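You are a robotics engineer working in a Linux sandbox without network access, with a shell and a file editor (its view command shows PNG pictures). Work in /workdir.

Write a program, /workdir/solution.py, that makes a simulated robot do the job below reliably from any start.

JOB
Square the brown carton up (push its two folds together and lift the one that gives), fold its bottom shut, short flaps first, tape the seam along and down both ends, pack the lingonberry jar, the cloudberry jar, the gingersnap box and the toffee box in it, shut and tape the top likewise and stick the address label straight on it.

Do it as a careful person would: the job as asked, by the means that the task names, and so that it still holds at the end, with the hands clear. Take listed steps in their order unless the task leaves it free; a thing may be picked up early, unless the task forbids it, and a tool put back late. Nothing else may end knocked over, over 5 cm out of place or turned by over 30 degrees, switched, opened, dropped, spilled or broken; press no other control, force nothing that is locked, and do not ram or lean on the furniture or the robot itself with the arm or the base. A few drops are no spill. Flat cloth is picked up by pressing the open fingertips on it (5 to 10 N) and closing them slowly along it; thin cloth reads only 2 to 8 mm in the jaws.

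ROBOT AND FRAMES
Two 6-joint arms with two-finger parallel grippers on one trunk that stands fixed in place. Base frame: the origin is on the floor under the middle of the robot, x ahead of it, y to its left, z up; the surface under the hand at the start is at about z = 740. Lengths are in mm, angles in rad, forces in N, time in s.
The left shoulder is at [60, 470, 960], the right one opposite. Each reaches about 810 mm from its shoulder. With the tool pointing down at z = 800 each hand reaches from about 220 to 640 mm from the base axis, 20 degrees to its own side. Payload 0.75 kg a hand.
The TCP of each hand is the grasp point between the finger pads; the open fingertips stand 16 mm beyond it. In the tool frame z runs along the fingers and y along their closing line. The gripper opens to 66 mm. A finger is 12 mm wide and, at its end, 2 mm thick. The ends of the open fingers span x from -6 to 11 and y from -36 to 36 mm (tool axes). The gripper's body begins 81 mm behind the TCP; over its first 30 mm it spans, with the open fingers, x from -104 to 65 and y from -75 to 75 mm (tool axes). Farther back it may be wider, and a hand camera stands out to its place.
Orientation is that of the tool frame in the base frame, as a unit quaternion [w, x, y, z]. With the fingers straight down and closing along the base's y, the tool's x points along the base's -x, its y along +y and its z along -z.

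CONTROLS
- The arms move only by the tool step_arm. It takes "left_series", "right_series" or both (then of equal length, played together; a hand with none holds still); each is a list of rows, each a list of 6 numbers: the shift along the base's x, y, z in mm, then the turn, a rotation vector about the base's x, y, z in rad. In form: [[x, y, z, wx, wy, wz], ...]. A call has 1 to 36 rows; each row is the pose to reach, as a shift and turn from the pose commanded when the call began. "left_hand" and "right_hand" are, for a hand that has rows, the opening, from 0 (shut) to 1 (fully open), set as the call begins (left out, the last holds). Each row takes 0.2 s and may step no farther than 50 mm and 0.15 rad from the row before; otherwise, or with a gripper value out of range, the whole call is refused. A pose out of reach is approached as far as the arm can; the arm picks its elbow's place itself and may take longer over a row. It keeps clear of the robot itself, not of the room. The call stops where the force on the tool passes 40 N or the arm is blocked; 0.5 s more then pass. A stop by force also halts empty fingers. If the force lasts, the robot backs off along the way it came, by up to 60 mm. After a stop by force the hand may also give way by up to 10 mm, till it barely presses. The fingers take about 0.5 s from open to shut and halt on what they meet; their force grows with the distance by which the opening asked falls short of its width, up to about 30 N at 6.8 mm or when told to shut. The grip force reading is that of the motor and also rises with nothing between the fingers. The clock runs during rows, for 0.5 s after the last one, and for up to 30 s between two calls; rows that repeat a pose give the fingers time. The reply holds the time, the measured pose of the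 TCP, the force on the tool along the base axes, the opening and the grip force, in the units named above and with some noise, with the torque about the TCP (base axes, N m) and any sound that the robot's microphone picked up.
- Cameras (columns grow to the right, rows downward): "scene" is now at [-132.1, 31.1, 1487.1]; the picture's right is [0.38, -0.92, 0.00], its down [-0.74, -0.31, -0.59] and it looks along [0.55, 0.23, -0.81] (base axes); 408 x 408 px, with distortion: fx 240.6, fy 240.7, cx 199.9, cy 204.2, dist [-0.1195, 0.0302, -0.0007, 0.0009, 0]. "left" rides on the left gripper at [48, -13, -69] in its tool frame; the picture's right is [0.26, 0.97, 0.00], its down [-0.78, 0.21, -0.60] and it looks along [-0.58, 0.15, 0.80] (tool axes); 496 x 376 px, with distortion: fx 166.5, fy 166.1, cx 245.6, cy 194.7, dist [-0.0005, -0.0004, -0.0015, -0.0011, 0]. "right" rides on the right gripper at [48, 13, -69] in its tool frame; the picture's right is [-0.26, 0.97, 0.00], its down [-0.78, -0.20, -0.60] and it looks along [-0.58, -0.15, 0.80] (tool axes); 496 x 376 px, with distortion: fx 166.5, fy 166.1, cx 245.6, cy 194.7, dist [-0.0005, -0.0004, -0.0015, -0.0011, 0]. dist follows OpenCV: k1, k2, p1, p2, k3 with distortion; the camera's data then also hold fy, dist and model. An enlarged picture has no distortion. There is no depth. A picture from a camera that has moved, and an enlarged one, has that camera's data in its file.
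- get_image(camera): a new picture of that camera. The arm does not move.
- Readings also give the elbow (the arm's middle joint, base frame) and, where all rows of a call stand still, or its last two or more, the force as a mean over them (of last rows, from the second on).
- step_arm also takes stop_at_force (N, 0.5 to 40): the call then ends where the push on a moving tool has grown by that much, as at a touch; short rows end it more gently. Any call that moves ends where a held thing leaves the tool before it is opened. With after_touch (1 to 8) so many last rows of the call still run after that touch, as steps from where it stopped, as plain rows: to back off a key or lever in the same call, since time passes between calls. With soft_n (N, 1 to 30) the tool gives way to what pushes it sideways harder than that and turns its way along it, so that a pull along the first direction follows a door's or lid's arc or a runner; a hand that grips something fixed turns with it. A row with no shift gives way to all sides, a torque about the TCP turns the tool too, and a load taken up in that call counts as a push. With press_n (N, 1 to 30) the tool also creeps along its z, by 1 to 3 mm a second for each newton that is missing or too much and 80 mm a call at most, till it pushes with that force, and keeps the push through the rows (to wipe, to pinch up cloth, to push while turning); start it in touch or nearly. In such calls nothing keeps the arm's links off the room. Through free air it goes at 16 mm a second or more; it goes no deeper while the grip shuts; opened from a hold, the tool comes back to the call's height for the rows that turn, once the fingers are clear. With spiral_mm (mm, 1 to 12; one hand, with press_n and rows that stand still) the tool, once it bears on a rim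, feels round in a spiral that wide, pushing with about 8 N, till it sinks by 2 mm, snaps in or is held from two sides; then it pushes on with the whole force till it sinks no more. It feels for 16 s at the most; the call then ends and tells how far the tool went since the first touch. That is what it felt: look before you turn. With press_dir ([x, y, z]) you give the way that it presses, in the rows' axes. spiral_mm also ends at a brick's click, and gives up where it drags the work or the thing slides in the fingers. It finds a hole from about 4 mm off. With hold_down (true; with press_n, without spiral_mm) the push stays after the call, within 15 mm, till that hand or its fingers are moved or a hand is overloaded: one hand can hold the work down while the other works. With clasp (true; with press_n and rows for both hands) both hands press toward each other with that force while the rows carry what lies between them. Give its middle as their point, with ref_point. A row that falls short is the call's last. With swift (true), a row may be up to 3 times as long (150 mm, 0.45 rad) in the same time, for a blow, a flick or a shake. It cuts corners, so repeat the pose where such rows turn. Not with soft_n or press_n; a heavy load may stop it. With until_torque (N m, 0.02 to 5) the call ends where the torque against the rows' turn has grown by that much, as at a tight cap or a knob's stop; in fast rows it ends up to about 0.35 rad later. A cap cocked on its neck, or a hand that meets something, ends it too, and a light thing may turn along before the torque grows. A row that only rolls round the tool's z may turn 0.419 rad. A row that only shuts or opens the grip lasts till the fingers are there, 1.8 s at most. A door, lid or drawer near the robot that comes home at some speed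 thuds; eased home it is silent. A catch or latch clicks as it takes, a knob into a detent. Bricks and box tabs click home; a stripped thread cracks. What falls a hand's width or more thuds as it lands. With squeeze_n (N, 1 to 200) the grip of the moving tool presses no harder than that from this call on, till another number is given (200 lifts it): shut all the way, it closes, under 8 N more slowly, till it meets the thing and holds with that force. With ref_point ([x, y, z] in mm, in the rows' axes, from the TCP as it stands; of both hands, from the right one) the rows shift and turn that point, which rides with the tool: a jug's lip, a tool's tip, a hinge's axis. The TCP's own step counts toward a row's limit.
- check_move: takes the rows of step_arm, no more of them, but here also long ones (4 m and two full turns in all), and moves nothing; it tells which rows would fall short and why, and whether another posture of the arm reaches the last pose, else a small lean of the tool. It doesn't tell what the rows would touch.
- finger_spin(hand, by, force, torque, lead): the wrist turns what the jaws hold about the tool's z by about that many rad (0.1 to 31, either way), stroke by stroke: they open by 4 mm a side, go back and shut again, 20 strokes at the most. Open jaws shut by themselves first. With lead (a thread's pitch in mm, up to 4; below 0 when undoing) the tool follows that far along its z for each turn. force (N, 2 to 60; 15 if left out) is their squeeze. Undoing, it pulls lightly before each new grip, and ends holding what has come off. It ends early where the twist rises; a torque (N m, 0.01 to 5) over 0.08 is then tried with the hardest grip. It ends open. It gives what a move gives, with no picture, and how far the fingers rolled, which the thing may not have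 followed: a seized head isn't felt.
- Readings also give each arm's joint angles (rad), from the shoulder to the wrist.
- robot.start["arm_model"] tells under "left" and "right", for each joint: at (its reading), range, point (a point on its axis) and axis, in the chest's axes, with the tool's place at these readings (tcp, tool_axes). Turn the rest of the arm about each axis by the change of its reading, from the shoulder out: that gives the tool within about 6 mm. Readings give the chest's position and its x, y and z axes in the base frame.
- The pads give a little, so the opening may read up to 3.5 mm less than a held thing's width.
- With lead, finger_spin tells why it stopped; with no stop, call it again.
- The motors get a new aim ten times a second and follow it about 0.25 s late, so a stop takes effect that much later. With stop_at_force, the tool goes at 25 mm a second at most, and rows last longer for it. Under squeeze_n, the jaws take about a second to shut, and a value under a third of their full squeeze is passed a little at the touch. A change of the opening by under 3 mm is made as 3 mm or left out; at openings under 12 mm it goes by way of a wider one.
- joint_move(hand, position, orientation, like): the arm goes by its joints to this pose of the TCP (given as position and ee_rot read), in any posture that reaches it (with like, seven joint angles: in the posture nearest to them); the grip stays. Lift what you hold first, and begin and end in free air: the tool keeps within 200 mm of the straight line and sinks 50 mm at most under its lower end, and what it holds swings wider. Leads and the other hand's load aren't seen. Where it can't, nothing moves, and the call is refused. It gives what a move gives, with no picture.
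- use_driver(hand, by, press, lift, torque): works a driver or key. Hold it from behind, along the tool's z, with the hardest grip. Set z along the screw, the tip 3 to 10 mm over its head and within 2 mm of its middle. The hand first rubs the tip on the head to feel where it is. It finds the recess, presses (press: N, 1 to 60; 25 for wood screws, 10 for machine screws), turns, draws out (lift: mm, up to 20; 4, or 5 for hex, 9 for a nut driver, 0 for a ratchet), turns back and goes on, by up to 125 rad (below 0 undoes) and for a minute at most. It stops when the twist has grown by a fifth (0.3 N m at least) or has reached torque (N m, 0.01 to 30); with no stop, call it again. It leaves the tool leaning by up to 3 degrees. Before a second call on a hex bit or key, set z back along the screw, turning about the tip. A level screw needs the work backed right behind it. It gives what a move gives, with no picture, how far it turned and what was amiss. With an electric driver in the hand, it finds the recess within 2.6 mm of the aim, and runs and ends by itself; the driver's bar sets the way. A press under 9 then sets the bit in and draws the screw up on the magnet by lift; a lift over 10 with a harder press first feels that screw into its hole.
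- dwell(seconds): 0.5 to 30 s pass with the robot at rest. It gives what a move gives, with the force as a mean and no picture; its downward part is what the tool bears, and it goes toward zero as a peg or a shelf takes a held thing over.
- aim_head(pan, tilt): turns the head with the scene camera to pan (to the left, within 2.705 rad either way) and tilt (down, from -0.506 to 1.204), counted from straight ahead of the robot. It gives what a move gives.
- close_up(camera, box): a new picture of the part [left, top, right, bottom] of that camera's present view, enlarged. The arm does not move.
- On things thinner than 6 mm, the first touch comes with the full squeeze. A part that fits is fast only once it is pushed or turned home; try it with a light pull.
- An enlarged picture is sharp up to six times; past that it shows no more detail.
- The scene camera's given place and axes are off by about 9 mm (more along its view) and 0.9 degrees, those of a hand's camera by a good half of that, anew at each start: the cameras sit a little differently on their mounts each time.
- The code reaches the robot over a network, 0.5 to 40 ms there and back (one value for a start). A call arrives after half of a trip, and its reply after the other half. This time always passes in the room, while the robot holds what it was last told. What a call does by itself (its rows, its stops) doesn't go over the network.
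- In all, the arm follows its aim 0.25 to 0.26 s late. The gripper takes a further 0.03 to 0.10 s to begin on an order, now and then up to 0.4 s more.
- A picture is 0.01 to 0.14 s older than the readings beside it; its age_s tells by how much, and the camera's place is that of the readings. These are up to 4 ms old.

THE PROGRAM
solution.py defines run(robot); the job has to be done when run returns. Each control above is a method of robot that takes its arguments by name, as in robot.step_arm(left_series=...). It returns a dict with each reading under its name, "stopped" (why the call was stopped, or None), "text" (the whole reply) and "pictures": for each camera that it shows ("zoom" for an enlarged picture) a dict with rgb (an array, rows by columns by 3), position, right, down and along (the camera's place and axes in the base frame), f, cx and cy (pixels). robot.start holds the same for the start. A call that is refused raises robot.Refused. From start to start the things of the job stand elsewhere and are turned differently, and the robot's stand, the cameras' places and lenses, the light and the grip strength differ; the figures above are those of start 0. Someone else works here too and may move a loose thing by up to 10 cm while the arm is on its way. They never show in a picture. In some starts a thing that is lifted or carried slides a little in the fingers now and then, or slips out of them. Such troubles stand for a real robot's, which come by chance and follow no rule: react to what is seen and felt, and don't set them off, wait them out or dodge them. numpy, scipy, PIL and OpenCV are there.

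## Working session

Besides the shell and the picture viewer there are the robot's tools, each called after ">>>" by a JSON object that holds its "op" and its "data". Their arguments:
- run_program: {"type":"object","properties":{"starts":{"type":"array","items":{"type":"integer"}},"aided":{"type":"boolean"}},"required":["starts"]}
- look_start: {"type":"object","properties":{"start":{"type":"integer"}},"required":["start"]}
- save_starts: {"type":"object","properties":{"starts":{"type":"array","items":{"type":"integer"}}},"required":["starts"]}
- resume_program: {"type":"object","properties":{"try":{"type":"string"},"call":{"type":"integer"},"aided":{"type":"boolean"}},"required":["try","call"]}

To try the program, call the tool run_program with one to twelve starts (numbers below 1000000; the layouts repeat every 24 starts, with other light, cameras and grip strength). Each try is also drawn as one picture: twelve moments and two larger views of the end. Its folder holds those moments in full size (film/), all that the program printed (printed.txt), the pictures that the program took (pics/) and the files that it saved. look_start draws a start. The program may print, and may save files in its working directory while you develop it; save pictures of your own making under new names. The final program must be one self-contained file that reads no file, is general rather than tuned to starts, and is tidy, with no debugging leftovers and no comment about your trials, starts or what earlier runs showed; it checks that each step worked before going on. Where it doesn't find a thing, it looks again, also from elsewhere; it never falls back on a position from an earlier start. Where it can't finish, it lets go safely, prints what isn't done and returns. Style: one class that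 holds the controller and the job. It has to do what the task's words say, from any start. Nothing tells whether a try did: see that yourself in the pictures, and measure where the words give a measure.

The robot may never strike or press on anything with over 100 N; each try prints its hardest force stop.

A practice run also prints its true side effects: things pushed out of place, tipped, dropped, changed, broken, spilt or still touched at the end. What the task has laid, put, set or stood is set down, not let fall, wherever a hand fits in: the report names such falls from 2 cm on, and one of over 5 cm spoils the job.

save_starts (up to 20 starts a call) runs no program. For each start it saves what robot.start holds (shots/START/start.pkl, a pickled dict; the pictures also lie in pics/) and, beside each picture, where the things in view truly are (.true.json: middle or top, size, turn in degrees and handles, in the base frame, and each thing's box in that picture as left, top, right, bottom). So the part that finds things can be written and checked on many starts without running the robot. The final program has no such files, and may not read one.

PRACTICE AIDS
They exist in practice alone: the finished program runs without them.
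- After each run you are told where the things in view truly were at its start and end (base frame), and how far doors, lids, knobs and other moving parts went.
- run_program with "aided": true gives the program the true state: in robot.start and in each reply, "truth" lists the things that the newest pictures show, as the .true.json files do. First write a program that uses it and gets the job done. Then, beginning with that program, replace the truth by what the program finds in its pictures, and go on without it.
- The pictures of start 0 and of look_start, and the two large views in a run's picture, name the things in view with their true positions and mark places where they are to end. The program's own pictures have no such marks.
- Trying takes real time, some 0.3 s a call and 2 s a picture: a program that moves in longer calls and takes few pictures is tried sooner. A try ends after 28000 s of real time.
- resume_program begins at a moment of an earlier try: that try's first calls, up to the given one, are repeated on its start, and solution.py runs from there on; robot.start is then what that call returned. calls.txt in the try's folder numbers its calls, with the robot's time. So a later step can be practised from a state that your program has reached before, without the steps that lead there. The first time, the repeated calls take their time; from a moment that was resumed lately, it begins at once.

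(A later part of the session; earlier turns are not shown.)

View /workdir/start0/pics/000_scene.png

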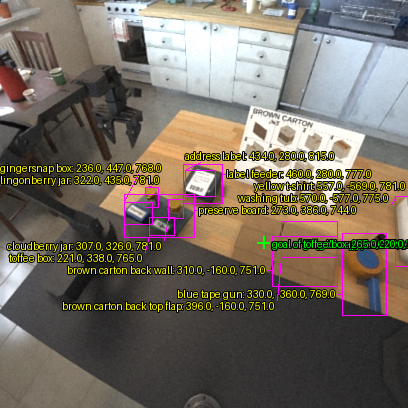

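```bash
cd /workdir/dev; cat e33.py e34.py e35.py e36.py e37.py; cat p7.py p9.py wt.py sn.sh sv.py; ls ../runs | tail -5; ls ../runs/$(ls ../runs | tail -2 | head -1)
```

```text
def run(robot):
    b=B(robot); b.picture('scene'); b.true_world(8); b.see_carton()
    b.tip_up(standing_carton(300,-135,-82,BOTTOM_UP))
    b.tip_up(standing_carton(385,-125,-75,BOTTOM_UP))
    b.fold_short_flaps(); b.fold_long_flaps(); b.park('left'); b.dump('folded')
    b.take_gun(); b.see_grasp(); b.snap(b.pose('right')[0],600,'lifted')
    shut={**b.carton,'upper':np.full(4,90.)}
    key,paths,starts=b.pick('tape',b.first_end_ways(shut,b.grasp),{'left':66,'right':22},carton_boxes(shut),bends=TAPING)
    b.travel({'right':starts['right']},pace=.6); b.see_grasp(); b.snap(b.pose('right')[0],600,'ready'); b.gun_rep('ready'); b.dump('ready')
def run(robot):
    b=B(robot); b.see_carton(); top=b.carton['top']
    b.shift('right',rz(-81)@vec(25,0,0)); b.gun_rep('free')
    shut={**b.carton,'upper':np.full(4,90.)}; G={'left':66,'right':22}
    (lean,skew,dip),paths,starts=b.pick('tape',b.first_end_ways(shut,b.grasp),G,carton_boxes(shut),bends=TAPING)
    hold=lambda x,z,skew,dip:b.on_top(top,x,z,skew,dip)
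    def hold_down(x,skew,dip,z=60):
        pose=backed(on_floor(b.carton,[hold(x,z,skew,dip)])['left'][0],25*(z<60))
        b.travel({'left':b.posture('left',pose)},{'left':66}); b.work([hold(x,z/3,skew,dip)]); b.work([hold(x,-16,skew,dip)],stride=6); print('  left lag',b.lag('left'))
    hold_down(-12,skew,dip); b.see_carton(); b.see_grasp()
    S=lambda way,lean,off=0:b.at_seam(b.grasp,top,way,lean,off)
    b.work([S(FIRST,lean,20),S(FIRST,lean,10)],stride=8); b.gun_rep('near')
    b.pressing=b.PRESS
    b.work([S(FIRST,lean)],stride=1.5,rest=2); b.gun_rep('anchor'); b.snap(within(b.carton['floor'],(vec(100,0,top-30),np.eye(3)))[0],400,'anchor')
    b.work([S(124,lean)],stride=6); b.gun_rep('wall')
    b.work([S(w,np.interp(w,(95,124),(-20,lean))) for w in np.linspace(121,110,4)],stride=6); b.gun_rep('corner')
    b.work([S(w,np.interp(w,(95,124),(-20,lean))) for w in np.linspace(107,95,5)],stride=6); b.gun_rep('top')
    b.work([S(25,0)],stride=8); b.gun_rep('mid'); b.snap(within(b.carton['floor'],(vec(50,0,top),np.eye(3)))[0],400,'mid'); b.dump('mid')
    b.work([hold(-12,25,skew,dip),hold(-150,90,skew,dip)],stride=15); b.park('left')
    (begin,lean,(x,_,skew,dip)),paths,starts=b.pick('tape',b.last_end_ways(shut,b.grasp),G,carton_boxes(shut),bends=TAPING,enough=16)
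    b.work([S(-30,10)],stride=8); b.gun_rep('on'); b.work([S(-96,25)],stride=8); b.gun_rep('edge'); b.dump('edge')
    b.work([S(-97,25,10)],stride=2); b.pressing=0
    b.work([S(w,np.interp(w,(-124,-97),(lean,25)),10) for w in np.linspace(-97,-124,7)]+[S(begin,lean,10)],stride=8); b.gun_rep('hover')
    b.set_carton(shut); hold_down(x,skew,dip,15); b.gun_rep('held'); b.dump('held'); b.pressing=b.PRESS
    b.work([S(begin,lean)],stride=1.5,rest=2); b.gun_rep('press')
    b.work([S(LAST,lean)],stride=6); b.gun_rep('down'); b.snap(within(b.carton['floor'],(vec(-50,0,top),np.eye(3)))[0],500,'down')
    b.work([S(LAST,lean,12)],stride=2); b.pressing=0; b.gun_rep('off')
    b.work([hold(x,10,skew,dip),hold(x-40,60,skew,dip)],stride=15); b.park('left')
    b.work([S(LAST,lean,20),lifted(S(LAST,lean,20),120)],stride=10); b.gun_rep('up')
    b.work([lifted(S(60,10),70)]); b.gun_rep('end'); b.snap(within(b.carton['floor'],(vec(0,0,top),np.eye(3)))[0],350,'end'); b.dump('end')
    W=lambda *p:within(b.carton['floor'],(vec(*p),np.eye(3)))[0]
    b.travel({'left':b.posture('left',(W(-190,0,190),b.carton["floor"][1]@tool(0,50,0)))}); cv2.imwrite('s999.png',b.picture('left')['rgb'][...,::-1])
def run(robot):
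    b=B(robot); h='right'; P=vec(400,-400,TABLE)
    b.world={'t':[block((0,0,0),(1,1,1))]}
    P=vec(260,-400,TABLE) if 0 else vec(520,-330,TABLE)
    for hd,dip in((110,45),(20,50)):
        R=tool(hd,dip); A=lambda z,d=vec(0,0,0):reaching(P+z*UP+d,R,(11,0,16))
        b.travel({h:b.posture(h,A(80))},{h:0}); b.follow({h:[A(8)]}); b.follow({h:[A(2)]},stride=3); d0=b.read_joints(h)-b.sent[h]
        def rep(tag):
            q=b.read_joints(h); piv,d=joint_axes(h,q); F=np.array(b.reading[h+'_ft_force'])
            print(hd,tag,'defl',(q-b.sent[h]-d0)*1000,'lag',b.lag(h),'F',F,'T',np.array(b.reading[h+'_wrist_torque'])*10)
        piv,d=joint_axes(h,b.joints(h)); print('levers',[joint_torques(piv,d,P,100*e) for e in np.eye(3)])
        rep(0)
        for z in(-8,-16,-24,-32,-40,-50):
            ok=b.follow({h:[A(z)]},stride=4,rest=4); rep(z)
            if not ok or b.reading[h+'_ft_force'][2]>27: break
        if ok and hd==20:
            for s in(10,20,-10,-20):
                b.follow({h:[A(z,vec(0,s,0))]},stride=4,rest=4); rep('y%d'%s)
        b.follow({h:[A(60)]},stride=10); b.resync(h)
def run(robot):
    b=B(robot); b.see_carton(); top=b.carton['top']; W=lambda *p:within(b.carton['floor'],(vec(*p),np.eye(3)))[0]
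    b.shift('right',rz(-81)@vec(15,0,0)); b.tape()
    b.work([b.at_seam(b.grasp,top,60,10,90)]); b.snap(W(0,0,top),350,'end'); b.dump('end')
    b.travel({'left':b.posture('left',(W(-190,0,190),b.carton["floor"][1]@tool(0,50,0)))}); cv2.imwrite('s999.png',b.picture('left')['rgb'][...,::-1])
def run(robot):
    b=B(robot); top=b.carton['top']; W=lambda *p:within(b.carton['floor'],(vec(*p),np.eye(3)))[0]
    b.let_go(); b.set_carton({**b.carton, 'upper': np.full(4, 90.0)}); b.park('left')
    way=25; lean=0
    for new in (-30,-42,-54,-66,30,45,60,75):
        b.guide((way,lean,10),stride=8); way-=12; lean=new
        b.guide((way,lean,12),stride=12)
        for off in (0,-5,-10):
            b.guide((way,lean,off),stride=4,rest=1)
        b.gun_rep('lean %d'%lean)
        if new in(-54,60): b.snap(W(way,0,top+40),260,'lean%d'%lean)
from wt import *
import time
from multiprocessing import Pool
def P(c):
    if isinstance(c,tuple): return P(c[0]),c[1]
    return None if c is None else (*c['floor'][0][:2].round().astype(int).tolist(),round(bearing(c['floor'][1][:,0])))
def f(i):
    b=world(i); c=b.c0; flat=lying_carton(*c['centre'][:2],c['yaw'],2); o='%2d %s'%(i,P(flat))
    jobs={'sq':lambda:b.squaring_place(flat),'sqg':lambda:(b.world.pop('gun'),b.squaring_place(flat))[1],'bot':lambda:b.working_place(BOTTOM_UP),'up':lambda:b.working_place(UPRIGHT)}
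    for k in sys.argv[1].split(','):
        t=time.time(); r,c=jobs[k](); o+=' | %s %.0f %s %.0fs'%(k,r,P(c),time.time()-t)
    return o
if __name__=='__main__':
    with Pool(2) as p:
        for o in p.imap(f,[int(a) for a in sys.argv[2:]] or range(24)): print(o,flush=True)
from wt import *
import time
from multiprocessing import Pool
def f(i):
    b=world(i); T=b.T; b.items={k:(vec(*T[k]['centre']),rz(T[k]['yaw'])) for k in ITEMS}
    r,c=b.working_place(UPRIGHT); c['upper']=vec(-55,0,-55,0); b.set_carton(c); o='%2d %s %.0f'%(i,c['floor'][0][:2],yaw_of(c['floor']))
    o+=' splay %.0f long %.0f'%(b.room_for(b.splay_ways({**c,'upper':np.zeros(4)}),0,-99),b.room_for(b.long_flap_ways(c),0,-99,ITEMS))
    for k in ITEMS:
        t=time.time(); room,(dip,fr),_,_=b.packing_way(k); l=relative(c['floor'],fr)
        o+='\n   %s pack %.0f dip %d at %s h%.0f'%(k[:6],room,dip,l[0],yaw_of(l))
        r=b.item_room('right',k,b.items[k],[dip])[0]; o+=' direct %.0f'%r
        if r<6: r,p,d=b.passing_place(k,dip); o+=' relay %.0f %s %s'%(r,p and (p[0],round(yaw_of(p))),d)
        b.world[k]=item_boxes(k,(fr[0],rz(yaw_of(fr)))); o+=' %.1fs'%(time.time()-t)
    return o
if __name__=='__main__':
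    with Pool(2) as p:
        for o in p.imap(f,[int(a) for a in sys.argv[1:]] or range(24)): print(o,flush=True)
"""truth worlds for offline planning"""
import runpy,sys,json,pickle,glob,subprocess
import numpy as np
src=''.join(open(f).read() for f in sorted(glob.glob('/workdir/dev/c[0-9]*.py')))
import re
exec(compile(src,'src','exec'))
np.set_printoptions(precision=1, suppress=True, linewidth=170)
Off=type('Off',tuple(globals()[c] for c in re.findall(r'^class (\w+):',src,re.M)[::-1]),{})
LEAF={0:(175,116,318,117),1:(241,96,385,83),2:(185,92,325,71),3:(218,71,362,50),4:(215,94,357,80),5:(216,85,357,86),6:(218,64,358,80),7:(234,104,378,84),8:(233,55,372,90),9:(215,87,357,89),10:(210,107,348,81),11:(184,105,322,122),12:(172,100,307,128),13:(255,103,395,77),14:(176,52,318,75),15:(217,113,355,96),16:(253,88,394,98),17:(215,107,355,103),18:(162,81,302,63),19:(166,85,306,104),20:(230,78,370,80),21:(250,52,395,53),22:(235,82,376,101),23:(172,65,312,78)}
def truth(i):
    th={}
    for c in('scene','left','right'):
        for t in json.load(open(f'/workdir/shots/{i}/pics/000_{c}.true.json'))['things']: th[t['name'].replace('brown carton ','').replace('brown ','')]=t
    f=glob.glob(f'/workdir/runs/*_start{96+i}/survey.pkl')
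    if f: th.update(pickle.load(open(f[0],'rb'))['truth'])
    return th
def world(i):
    T=truth(i); b=Off(); b.world={}; b.grasp=None; b.opening=dict.fromkeys(HANDS,66.); b.held={h:[] for h in HANDS}; b.T=T
    fr=lambda t:(vec(*t['centre']),rz(t['yaw']))
    for k in ITEMS+('preserve board',): s=vec(*T[k]['size'])/2; b.world[k]=placed(fr(T[k]),[block(-s,s)])
    for k in ITEMS: b.world[k]=item_boxes(k,fr(T[k]))
    l=T['address label']; b.world['feeder']=placed(fr(l),[block((-60,-35,-75),(60,85,0)),block((-38,-57,-2),(38,0,0))])
    c=T.get('carton') or {'centre':[T['inside top']['centre'][0]+45,T['inside top']['centre'][1],742],'yaw':T['inside top']['yaw']}; b.c0=c
    g=T.get('blue tape gun') or {'centre':[c['centre'][0]+25,c['centre'][1]-365,769],'yaw':5}; b.gun=fr(g); b.world['gun']=placed(b.gun,GUN)
    if i in LEAF:
        u=LEAF[i]; p,q=vec(900-3*u[1],700-3*u[0],TABLE),vec(900-3*u[3],700-3*u[2],TABLE)
    else: p,q=vec(c['centre'][0]+235,c['centre'][1]+170,TABLE),vec(c['centre'][0]+235,c['centre'][1]-250,TABLE)
    b.world['leaflet']=placed(((p+q)/2,rz(bearing(q-p))@rx(-15)),[block((-215,0,0),(215,20,280))])
    return b
def diag(b,paths,touch=None,openings={},held={},without=()):
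    out=[]; tr={}
    for h,poses in subdivide(paths,30,.17).items():
        o=[inverse(h,*poses,bd) for bd in(1,-1)]; k=int(o[1][1].min()-4>o[0][1].min()); q,room=o[k]; tr[h]=q; j=room.argmin()
        s='%s%s room %.0f@%d/%d q%s'%(h[0],'+-'[k],room.min(),j,len(room),np.degrees(q[j]).round().astype(int))
        for n,bx in [('body',b.BODY),('table',[])]+[(n,v) for n,v in b.world.items() if n not in without]:
            c=b.clearance(h,q,bx,[] if touch is not None else None,openings.get(h),held.get(h))
            t=b.clearance(h,q,[],[] if touch is not None else None,openings.get(h),held.get(h))
            if c.min()<20 and (n=='table' or c.min()<t.min()): s+=' %s %.0f@%d'%(n[:6],c.min(),c.argmin())
        if touch: c=b.clearance(h,q,[],touch,openings.get(h),held.get(h)); s+=' touch %.0f@%d'%(c.min(),c.argmin())
        out.append(s)
    if len(tr)==2:
        c=[b.clearance('left',[tr['left'][k]],[],b.arm_boxes('right',tr['right'][k],openings.get('right'),held.get('right')),openings.get('left'),[])[0] for k in range(len(tr['left']))]
        out.append('arms %.0f@%d'%(min(c),np.argmin(c)))
    return ' | '.join(out)
#!/bin/bash
# sn.sh [run]: montage of the snaps of the last run
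python3 /workdir/dev/mont.py ${1:-L} ${2:-4} ${3:-400} 's[0-9]*.png'
import pickle,glob,sys
from c0_geom import *
def load(s): return pickle.load(open(glob.glob(f'/workdir/runs/*_start{s}/survey.pkl')[0],'rb'))
if __name__=='__main__':
    ims=[]
    for s in range(int(sys.argv[1]),int(sys.argv[1])+12):
        d=load(s); m=np.zeros((260,520,3),np.uint8)
        for v in [d['ov']]+d['tiles']:
            p=resample(v,vec(900,700,TABLE),vec(0,-3,0),vec(-3,0,0),(520,260)); k=cv2.erode(p.max(2),np.ones((3,3)))>0; m[k]=p[k]
        ims.append(m); T=d['truth']
        print(s,d['tiles'][0]['rgb'].shape,[(k,T[k].get('centre'),T[k].get('yaw'),T[k].get('size')) for k in T if 'leaf' in k or 'tub' in k])
    cv2.imwrite('/workdir/pics/m.png',np.vstack([np.hstack(ims[r*3:r*3+3]) for r in range(4)])[...,::-1])
049_start8
050_start8
051_start8
052_start8
053_start8
calls.txt
film
film.png
held.pkl
mid.pkl
pics
printed.txt
s130_mid.png
solution.py
```

```bash
cd /workdir/runs; for r in 016 024; do echo == $r; awk '/^STATE=/{f=1} f' ${r}_start*/solution.py | cut -c1-260 | tail -32; cut -c1-200 ${r}_start*/printed.txt | tail -32; done; cd ../dev; grep -n "def at_folds" -A22 old/c4_v1.py
```

```text
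== 016
    b.picture('scene')
    W,yaw=cframe(b)
    R=tool(yaw+180,80)
    b.swing_to({'right':tcp(W(75,0,60),R)},{'right':66}); b.move('right',*tcp(W(75,0,8),R)); b.show('right')
    b.shift('right',vec(-50,-40,0),stride=10); b.show('right')
    b.shift('right',vec(0,0,100))
    b.snap(W(70,0,50),520,'drag'); b.cs(); b.dump('drag')
    W,yaw=cframe(b)
    RL=tool(yaw,42)
    L=lambda x,z:at(W(x,0,z),RL,(8,0,14))
    def Rr(x,z,dip): return at(W(x,0,z),tool(yaw+180,dip,90),(0,-33*sg,14))
    sg=1 if tool(yaw+180,35,90)[2,1]>0 else -1
    def arc(t,s,dip,i=0):
        c,n=math.cos(math.radians(t)),math.sin(math.radians(t))
        return Rr(100+(140-s)*c+(4-i)*n,4+(140-s)*n-(4-i)*c,dip)
    b.swing_to({'left':L(-125,120),'right':Rr(262,120,35)},{'left':66,'right':66})
    b.follow({'left':[L(-122,15)],'right':[Rr(256,15,35)]}); b.settle(*HANDS)
    b.follow({'left':[L(-120,1),L(-104,1)],'right':[Rr(254,1.5,35),Rr(232,1.5,35)]},stride=6); b.show(*HANDS)
    b.snap(W(70,0,50),520,'a'); b.cs()
    for t0,t1 in ((5,20),(20,50),(50,90)):
        b.follow({'right':[arc(t,12+t*.15,35+t/9) for t in np.linspace(t0,t1,5)]},stride=8); b.show(*HANDS)
        b.snap(W(70,0,50),520,'t%d'%t1); b.cs()
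    b.follow({'right':[arc(90,46.7,45)]},stride=8); b.show(*HANDS); b.picture('scene'); b.cs()
    b.follow({'right':[arc(90,46.7+1,45)]},stride=8); b.show(*HANDS)
    b.dump('sq')
    b.follow({'left':[L(-150,30),L(-230,150)]}); b.snap(W(0,0,50),520,'free'); b.cs()
    V=lambda t,d=1:arc(t,33/math.sin(math.radians(t/2))-4*0+d,t/2)
    for t0,t1 in ((90,110),(110,135),(135,100)):
        b.follow({'right':[V(t) for t in np.linspace(t0,t1,5)[1:]]},stride=8); b.show('right')
        b.snap(W(0,0,50),520,'t%d'%t1); b.cs()
    b.shift('right',rz(yaw)@vec(60,0,70)); b.snap(W(0,0,50),520,'rel'); b.cs()
    b.dump('rel')
6  r p [ 401.9 -244.9  771.4] lag [-8.6 -5.6 -9.6] rot [-1.3  1.8  0.6] F [14.  8.  5.] w 65.5 0.1
9  13s ([395.0, -168.0, 742.0], -88.0, 0) baBF=0 baTF=0 baW=178 frBF=0 frTF=0 leBF=0 leTF=0 leW=2
saved drag at call 9
STOP 11 stopped in row 6 (right hand): the force on the tool passed its limit at 40 N (the readings are from after the stop); the commanded pose is now the measured one
STOP 12 stopped in row 7 (right hand): the force on the tool passed its limit at 44 N (the readings are from after the stop); the commanded pose is now the measured one
12  l p [394.8 -46.6 777.8] lag [0. 0. 0.] rot [0. 0. 0.] F [-1.  1. -1.] w 65.9 0.0
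12  r p [ 416.3 -418.2  811.3] lag [0. 0. 0.] rot [0. 0. 0.] F [ 1. -0.  2.] w 65.9 0.1
13  22s ([395.0, -168.0, 742.0], -88.0, 0) baBF=0 baTF=0 baW=178 frBF=0 frTF=0 leBF=0 leTF=0 leW=2
14  l p [394.7 -46.5 777.7] lag [ 0.1 -0.1  0.1] rot [-0.1  0.1  0.1] F [-0.  1.  0.] w 65.9 0.1
14  r p [ 404.5 -379.5  820.2] lag [-2.2  1.6 -2.5] rot [0.  0.6 0.1] F [ 9. -3. -8.] w 65.9 0.1
15  26s ([395.0, -168.0, 742.0], -88.0, 0) baBF=0 baTF=0 baW=178 frBF=0 frTF=0 leBF=0 leTF=0 leW=2
16  l p [394.5 -46.2 776.5] lag [ 0.3 -0.4  1.4] rot [-0.1 -0.   0.1] F [-1.  1. -1.] w 65.9 0.1
16  r p [ 403.  -339.2  870.9] lag [-2.1  1.6 -3. ] rot [0.4 0.7 0.1] F [10. -3. -7.] w 65.9 0.0
17  29s ([395.0, -168.0, 742.0], -88.0, 0) baBF=0 baTF=0 baW=178 frBF=0 frTF=0 leBF=0 leTF=0 leW=2
18  l p [394.5 -46.2 776.5] lag [ 0.3 -0.4  1.4] rot [-0.1 -0.   0.1] F [-1.  0. -0.] w 65.9 0.0
18  r p [ 400.2 -261.   894.8] lag [-2.   2.5 -3. ] rot [ 0.3  0.7 -0.2] F [-1. -0. -6.] w 65.9 0.1
19  32s ([395.0, -168.0, 742.0], -88.0, 0) baBF=0 baTF=0 baW=178 frBF=0 frTF=0 leBF=0 leTF=0 leW=2
20  l p [394.5 -46.2 776.5] lag [ 0.3 -0.4  1.4] rot [-0.1 -0.   0.1] F [-0.  0.  1.] w 65.9 0.1
20  r p [ 401.1 -259.4  876.5] lag [-3.   0.9 -5.9] rot [ 0.3  0.9 -0.2] F [ 3. -0.  4.] w 65.9 0.1
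21  33s ([395.0, -168.0, 742.0], -88.0, 0) baBF=0 baTF=0 baW=178 frBF=0 frTF=0 leBF=0 leTF=0 leW=2
22  l p [394.5 -46.2 776.5] lag [ 0.3 -0.4  1.4] rot [-0.1 -0.   0.1] F [-1.  1.  0.] w 65.9 0.0
22  r p [ 400.1 -259.5  874.2] lag [-1.9  1.  -4.7] rot [ 0.3  0.6 -0.2] F [ 0. -1.  6.] w 65.9 0.1
saved sq at call 22
24  36s ([395.0, -168.0, 742.0], -88.0, 0) baBF=0 baTF=0 baW=178 frBF=0 frTF=0 leBF=0 leTF=0 leW=2
25  r p [ 398.7 -221.   872.9] lag [-1.9  2.1 -4.4] rot [ 0.1  1.  -0.5] F [-10.  -5.   2.] w 65.9 0.0
26  39s ([395.0, -168.0, 742.0], -88.0, 0) baBF=0 baTF=0 baW=178 frBF=0 frTF=0 leBF=0 leTF=0 leW=2
27  r p [ 396.6 -174.5  850.9] lag [-1.4  1.8 -5.5] rot [ 0.1  0.9 -0.4] F [-10.  -7.   2.] w 65.9 0.2
28  41s ([395.0, -168.0, 742.0], -88.0, 0) baBF=0 baTF=0 baW=178 frBF=0 frTF=0 leBF=0 leTF=0 leW=2
29  r p [ 400.6 -240.   875. ] lag [-3.2  1.1 -3.9] rot [ 0.5  0.9 -0.5] F [12.  5. -4.] w 65.9 0.0
30  44s ([395.0, -168.0, 742.0], -88.0, 0) baBF=0 baTF=0 baW=178 frBF=0 frTF=0 leBF=0 leTF=0 leW=2
32  45s ([395.0, -168.0, 742.0], -88.0, 0) baBF=0 baTF=0 baW=178 frBF=0 frTF=0 leBF=0 leW=2
saved rel at call 32
== 024
STATE='/workdir/dev/t80.pkl'
def run(robot):
    b=B(robot); O=vec(395,-168,TABLE); yaw=-88; W=lambda x,y,z:O+rz(yaw)@vec(x,y,z)
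    cs=lambda t:vec(math.cos(math.radians(t)),0,math.sin(math.radians(t)))
    def P(t,al,s2,dl,dr,i=3):
        Bp=vec(100,0,4); u=cs(t-al); n=cs(t-al+90)
        l=Bp+200*cs(180-al)+11*u+(3.5-i)*n; r=Bp+s2*u-(3.5-i-3.5)*n
        return at(W(*l),tool(yaw,dl),(-6,0,16)),at(W(*r),tool(yaw+180,dr),(-6,0,16))
    def go(L,**k):
        return b.follow({'left':[x[0] for x in L],'right':[x[1] for x in L]},**k)
    def ang(tag):
        b.picture('scene'); print(b.n,tag,'t',b.truth['left wall']['now'],b.truth['carton']['tilt'],'lag',b.lag('left'),b.lag('right'))
    def Q(t): return P(t,np.interp(t,[110,150],[0,32]),np.interp(t,[115,135],[140,130]),np.interp(t,[112,150],[35,15]),55)
    for t in (90,100,110,120,130,140,148):
        ok=go([Q(t-5),Q(t)],stride=6); ang(t)
        if t in(120,148): b.snap(W(0,0,90),560,'t%d'%t)
        if not ok: break
    for u in np.arange(t-15,80,-15):
        go([Q(u)],stride=8); ang(u)
    b.follow({'left':[(b.aimed('left')[0]+vec(0,25,30),b.aimed('left')[1])],'right':[(b.aimed('right')[0]+vec(0,-40,20),b.aimed('right')[1])]}); ang('rel')
    b.snap(W(0,0,50),520,'rel'); b.call('dwell',seconds=30); ang('later'); b.dump('sq')
20 90 t 90.5 2 lag [-4.9 -3.3  1.3] [-1.6  0.3 -4. ]
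22 100 t 101.4 2 lag [-4.2 -2.1  0.7] [-1.6 -1.9 -5.6]
24 110 t 112.6 2 lag [-3.6 -1.   0.2] [-1.7 -1.  -1.8]
26 120 t 118.1 7 lag [ 0.5 -2.3  9.2] [-2.8  1.4 -1. ]
29 130 t 128.5 16 lag [-1.5 -3.4  7.7] [-1.3  1.4  0.6]
31 140 t 135.0 22 lag [-2.8 -5.6 12.4] [-2.8  4.5  0.3]
33 148 t 135.0 26 lag [ -7.  -13.4  18.8] [-6.9 13.7  0.6]
36 133 t 131.8 19 lag [-2.3 -3.5  5.1] [-1.7  2.7  4. ]
38 118 t 118.9 8 lag [-0.4 -1.5  3. ] [-0.1  0.4  3.6]
40 103 t 105.7 2 lag [-1.  -0.4  0.8] [-0.9  0.1  3. ]
42 88 t 90.5 2 lag [-2.1 -1.8  1.1] [-0.8 -0.3  3. ]
44 rel t 86.4 0 lag [1.  0.4 3.7] [-0.  -0.2  4. ]
47 later t 86.4 0 lag [-0.7 -0.5 -1.9] [-1.8  1.3 -1.7]
saved sq at call 47
91:    def at_folds(lean, squeeze, across=0.0, height=None):
92-        """The left fingertips stop the left fold, and the right ones push the right fold up along its arc."""
93-        dip = np.interp(lean, (30, 80), (62, 42))
94-        stop = vec(-97 - np.interp(lean, (45, 88), (0, 5)) - 17 * sin(dip), across, 0.5)
95-        fold = vec(100 + 140 * cos(lean) - squeeze, across, 4 + 140 * sin(lean) if height is None else height)
96-        return {'left': reaching(stop, facing('left', dip), (11, 0, TIP)),
97-                'right': reaching(fold, facing('right', 55), (-6, 0, TIP))}
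98-
99-    @staticmethod
100-    def over_square(lean, across=0.0):
101-        """The hands squeeze the carton past square, while it rocks up on its right lower edge."""
102-        rock = np.interp(lean, (108, 150), (0, 34))
103-        along, out = (vec(cos(a), 0, sin(a)) for a in (lean - rock, lean - rock + 90))
104-        edge = vec(100, across, 4)
105-        left = edge + 200 * vec(-cos(rock), 0, sin(rock)) + 11 * along + 0.5 * out
106-        right = edge + np.interp(lean, (115, 135), (140, 130)) * along + 3 * out
107-        return {'left': reaching(left, facing('left', np.interp(lean, (90, 112, 150), (42, 37, 15))), (-6, 0, TIP)),
108-                'right': reaching(right, facing('right', 55), (-6, 0, TIP))}
109-
110-    @staticmethod
111-    def at_short_flaps(top, angle, skew=0.0):
112-        """The upper finger of each open hand on a short flap; the lower one stays outside the wall."""
113-        dip, radius = np.interp(angle, (90, 135, 145), (58, 66, 70)), np.interp(angle, (90, 105), (52, 50))
```

```bash
cd /workdir/runs; cut -c1-190 052_start8/printed.txt | tail -50; cut -c1-160 049_start8/printed.txt | head -40
```

```text
135 way aim [-15.   -6.2 179. ] read [-12.5   0.2 189.1] true [-15.   -0.5 185.4] phi 14 side 0 | cart [-1.   0.2] -81 90 [90.5 90.5]
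  >> 136 heard: rip
137 way aim [-55.   -6.3 179. ] read [-51.7   0.1 189. ] true [-54.4  -0.3 185.4] phi 14 side 0 | cart [-1.   0.2] -81 90 [90.5 90.5]
  >> 138 heard: rip
139 way aim [-92.   -6.4 179. ] read [-90.3  -1.2 188.9] true [-91.7   0.7 185.4] phi 14 side 0 | cart [-1.   0.2] -81 90 [90.5 90.5]
140 253s carton [ 377.7 -132.9] -81 tilt 90 lean 90.7 [90.5 94.  90.5 92.9]
tape the left end (-142, 62, (-20, 0, 0, 58)) 10
142 past aim [-124.5   -5.5  170.3] read [-124.6   -3.7  169.7] true [-126.6   -0.3  165.7] phi 29 side 1 | cart [ 4.  -0.6] -81 90 [90.5 90.5]
144 hover aim [-128.5   -2.5  152.2] read [-129.8   -1.6  151.1] true [-129.4    0.7  146.7] phi 61 side 1 | cart [ 4.  -0.6] -81 90 [90.5 90.5]
  >> 146 left hand out of reach, approached as far as the arm can: row 3 (row 3: the arm would meet the other arm; short by 3.0 mm and 0.0 rad)
147 held aim [-128.5   -2.5  152.2] read [-128.6   -1.8  148.8] true [-129.4    0.7  143.7] phi 61 side 1 | cart [ 4.  -0.6] -81 90 [90.5 90.5]
saved held at call 147
  >> 148 right hand out of reach, approached as far as the arm can: row 1 (row 1: the arm would meet the other arm; short by 29.0 mm and 0.035 rad)
STOP 149 stopped in row 4 (right hand): the force on the tool passed its limit at 40 N (the readings are from after the stop); the commanded pose is now the measured one
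   stick 0 3.3 
  >> 150 right hand out of reach, approached as far as the arm can: row 3 (row 3: the arm would meet the other arm; short by 4.0 mm and 0.0 rad)
   stick -3 9.2 
STOP 151 stopped in row 3 (right hand): the force on the tool passed its limit at 40 N (the readings are from after the stop); the commanded pose is now the measured one
   stick -6 10.6 
  >> 152 right hand out of reach, approached as far as the arm can: row 2 (row 2: the arm would meet the other arm; short by 9.0 mm and 0.017 rad)
   stick -9 15.1 
STOP 153 stopped in row 3 (right hand): the force on the tool passed its limit at 40 N (the readings are from after the stop); the commanded pose is now the measured one
   stick -12 18.6 
154 stuck aim [-121.1   -2.2  114.2] read [-121.1   -2.2  114.2] true [-120.9   -0.9  108. ] phi 61 side 2 | cart [ 4.  -0.6] -81 90 [90.5 90.5]
STOP 155 stopped in row 4 (right hand): the force on the tool passed its limit at 40 N (the readings are from after the stop); the commanded pose is now the measured one
  >> 155 right hand out of reach, approached as far as the arm can: row 3 (row 3: the arm would meet the other arm; short by 4.0 mm and 0.0 rad)
156 down aim [-116.5    0.3  108.8] read [-116.5    0.3  108.8] true [-117.1    2.9  105. ] phi 62 side 1 | cart [ 4.  -0.6] -81 90 [90.5 90.5]
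Traceback (most recent call last):
  File "solution.py", line 1268, in run
    b.shift('right',rz(-81)@vec(15,0,0)); b.tape()
                                          ~~~~~~^^
  File "solution.py", line 1125, in tape
    self.guide((LAST, lean, 16), stride=5)
    ~~~~~~~~~~^^^^^^^^^^^^^^^^^^^^^^^^^^^^
  File "solution.py", line 1070, in guide
    self.work([self.at_seam(self.grasp, self.carton['top'], *s, y=self.steer) for s in stations], **options)
    ~~~~~~~~~^^^^^^^^^^^^^^^^^^^^^^^^^^^^^^^^^^^^^^^^^^^^^^^^^^^^^^^^^^^^^^^^^^^^^^^^^^^^^^^^^^^^^^^^^^^^^^^
  File "solution.py", line 1005, in work
    return self.follow(on_floor(self.carton, poses), **options)
           ~~~~~~~~~~~^^^^^^^^^^^^^^^^^^^^^^^^^^^^^^^^^^^^^^^^^
  File "solution.py", line 393, in follow
    return self.play(self.trace(paths, stride, swing), grips, **options)
                     ~~~~~~~~~~^^^^^^^^^^^^^^^^^^^^^^
  File "solution.py", line 388, in trace
    raise Failed(f'the {hand} hand cannot reach {np.round(paths[hand][-1][0])}')
<run_path>.Failed: the right hand cannot reach [360. 150. 978.]
49 78s carton [ 390. -168.] -88 tilt 0 lean 86.4 [0. 0. 0. 0.]
stand the carton up 2 2
62 108s carton [ 298.7 -137. ] -83 tilt 90 lean 86.9 [0.1 0.2 0.  0. ]
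stand the carton up 0 38
75 128s carton [ 381.7 -128. ] -76 tilt 90 lean 86.3 [0.1 0.2 0.2 0. ]
fold the short flaps 0 40
82 150s carton [ 381.  -130.1] -75 tilt 90 lean 87.7 [ 0.1 94.3  0.2 93.2]
fold the long flaps (12, 0) 13
88 167s carton [ 378.7 -133.9] -81 tilt 90 lean 90.7 [45.6 94.  49.  92.9]
saved folded at call 89
take the tape gun (12, -1) 20
98  grasp: roller [179.3  39.1  -6.2] turn [-0.  -0.5  1.2] q [-40.  20. 112.  49.  88. 132.] w 21.6
tape (-72, 0, 45) 21
102  grasp: roller [189.6  31.9  -9.3] turn [-0.  -1.5  0.3] q [ -4.  26. 155. -14. -91.  71.] w 21.6
104 ready aim [132.2  -3.1 130.1] read [131.7  -1.6 131.3] true [131.7  -1.6 131.3] phi -71 side -1 | cart [0. 0.] -81 90 [45.6 49. ]
saved ready at call 104
```

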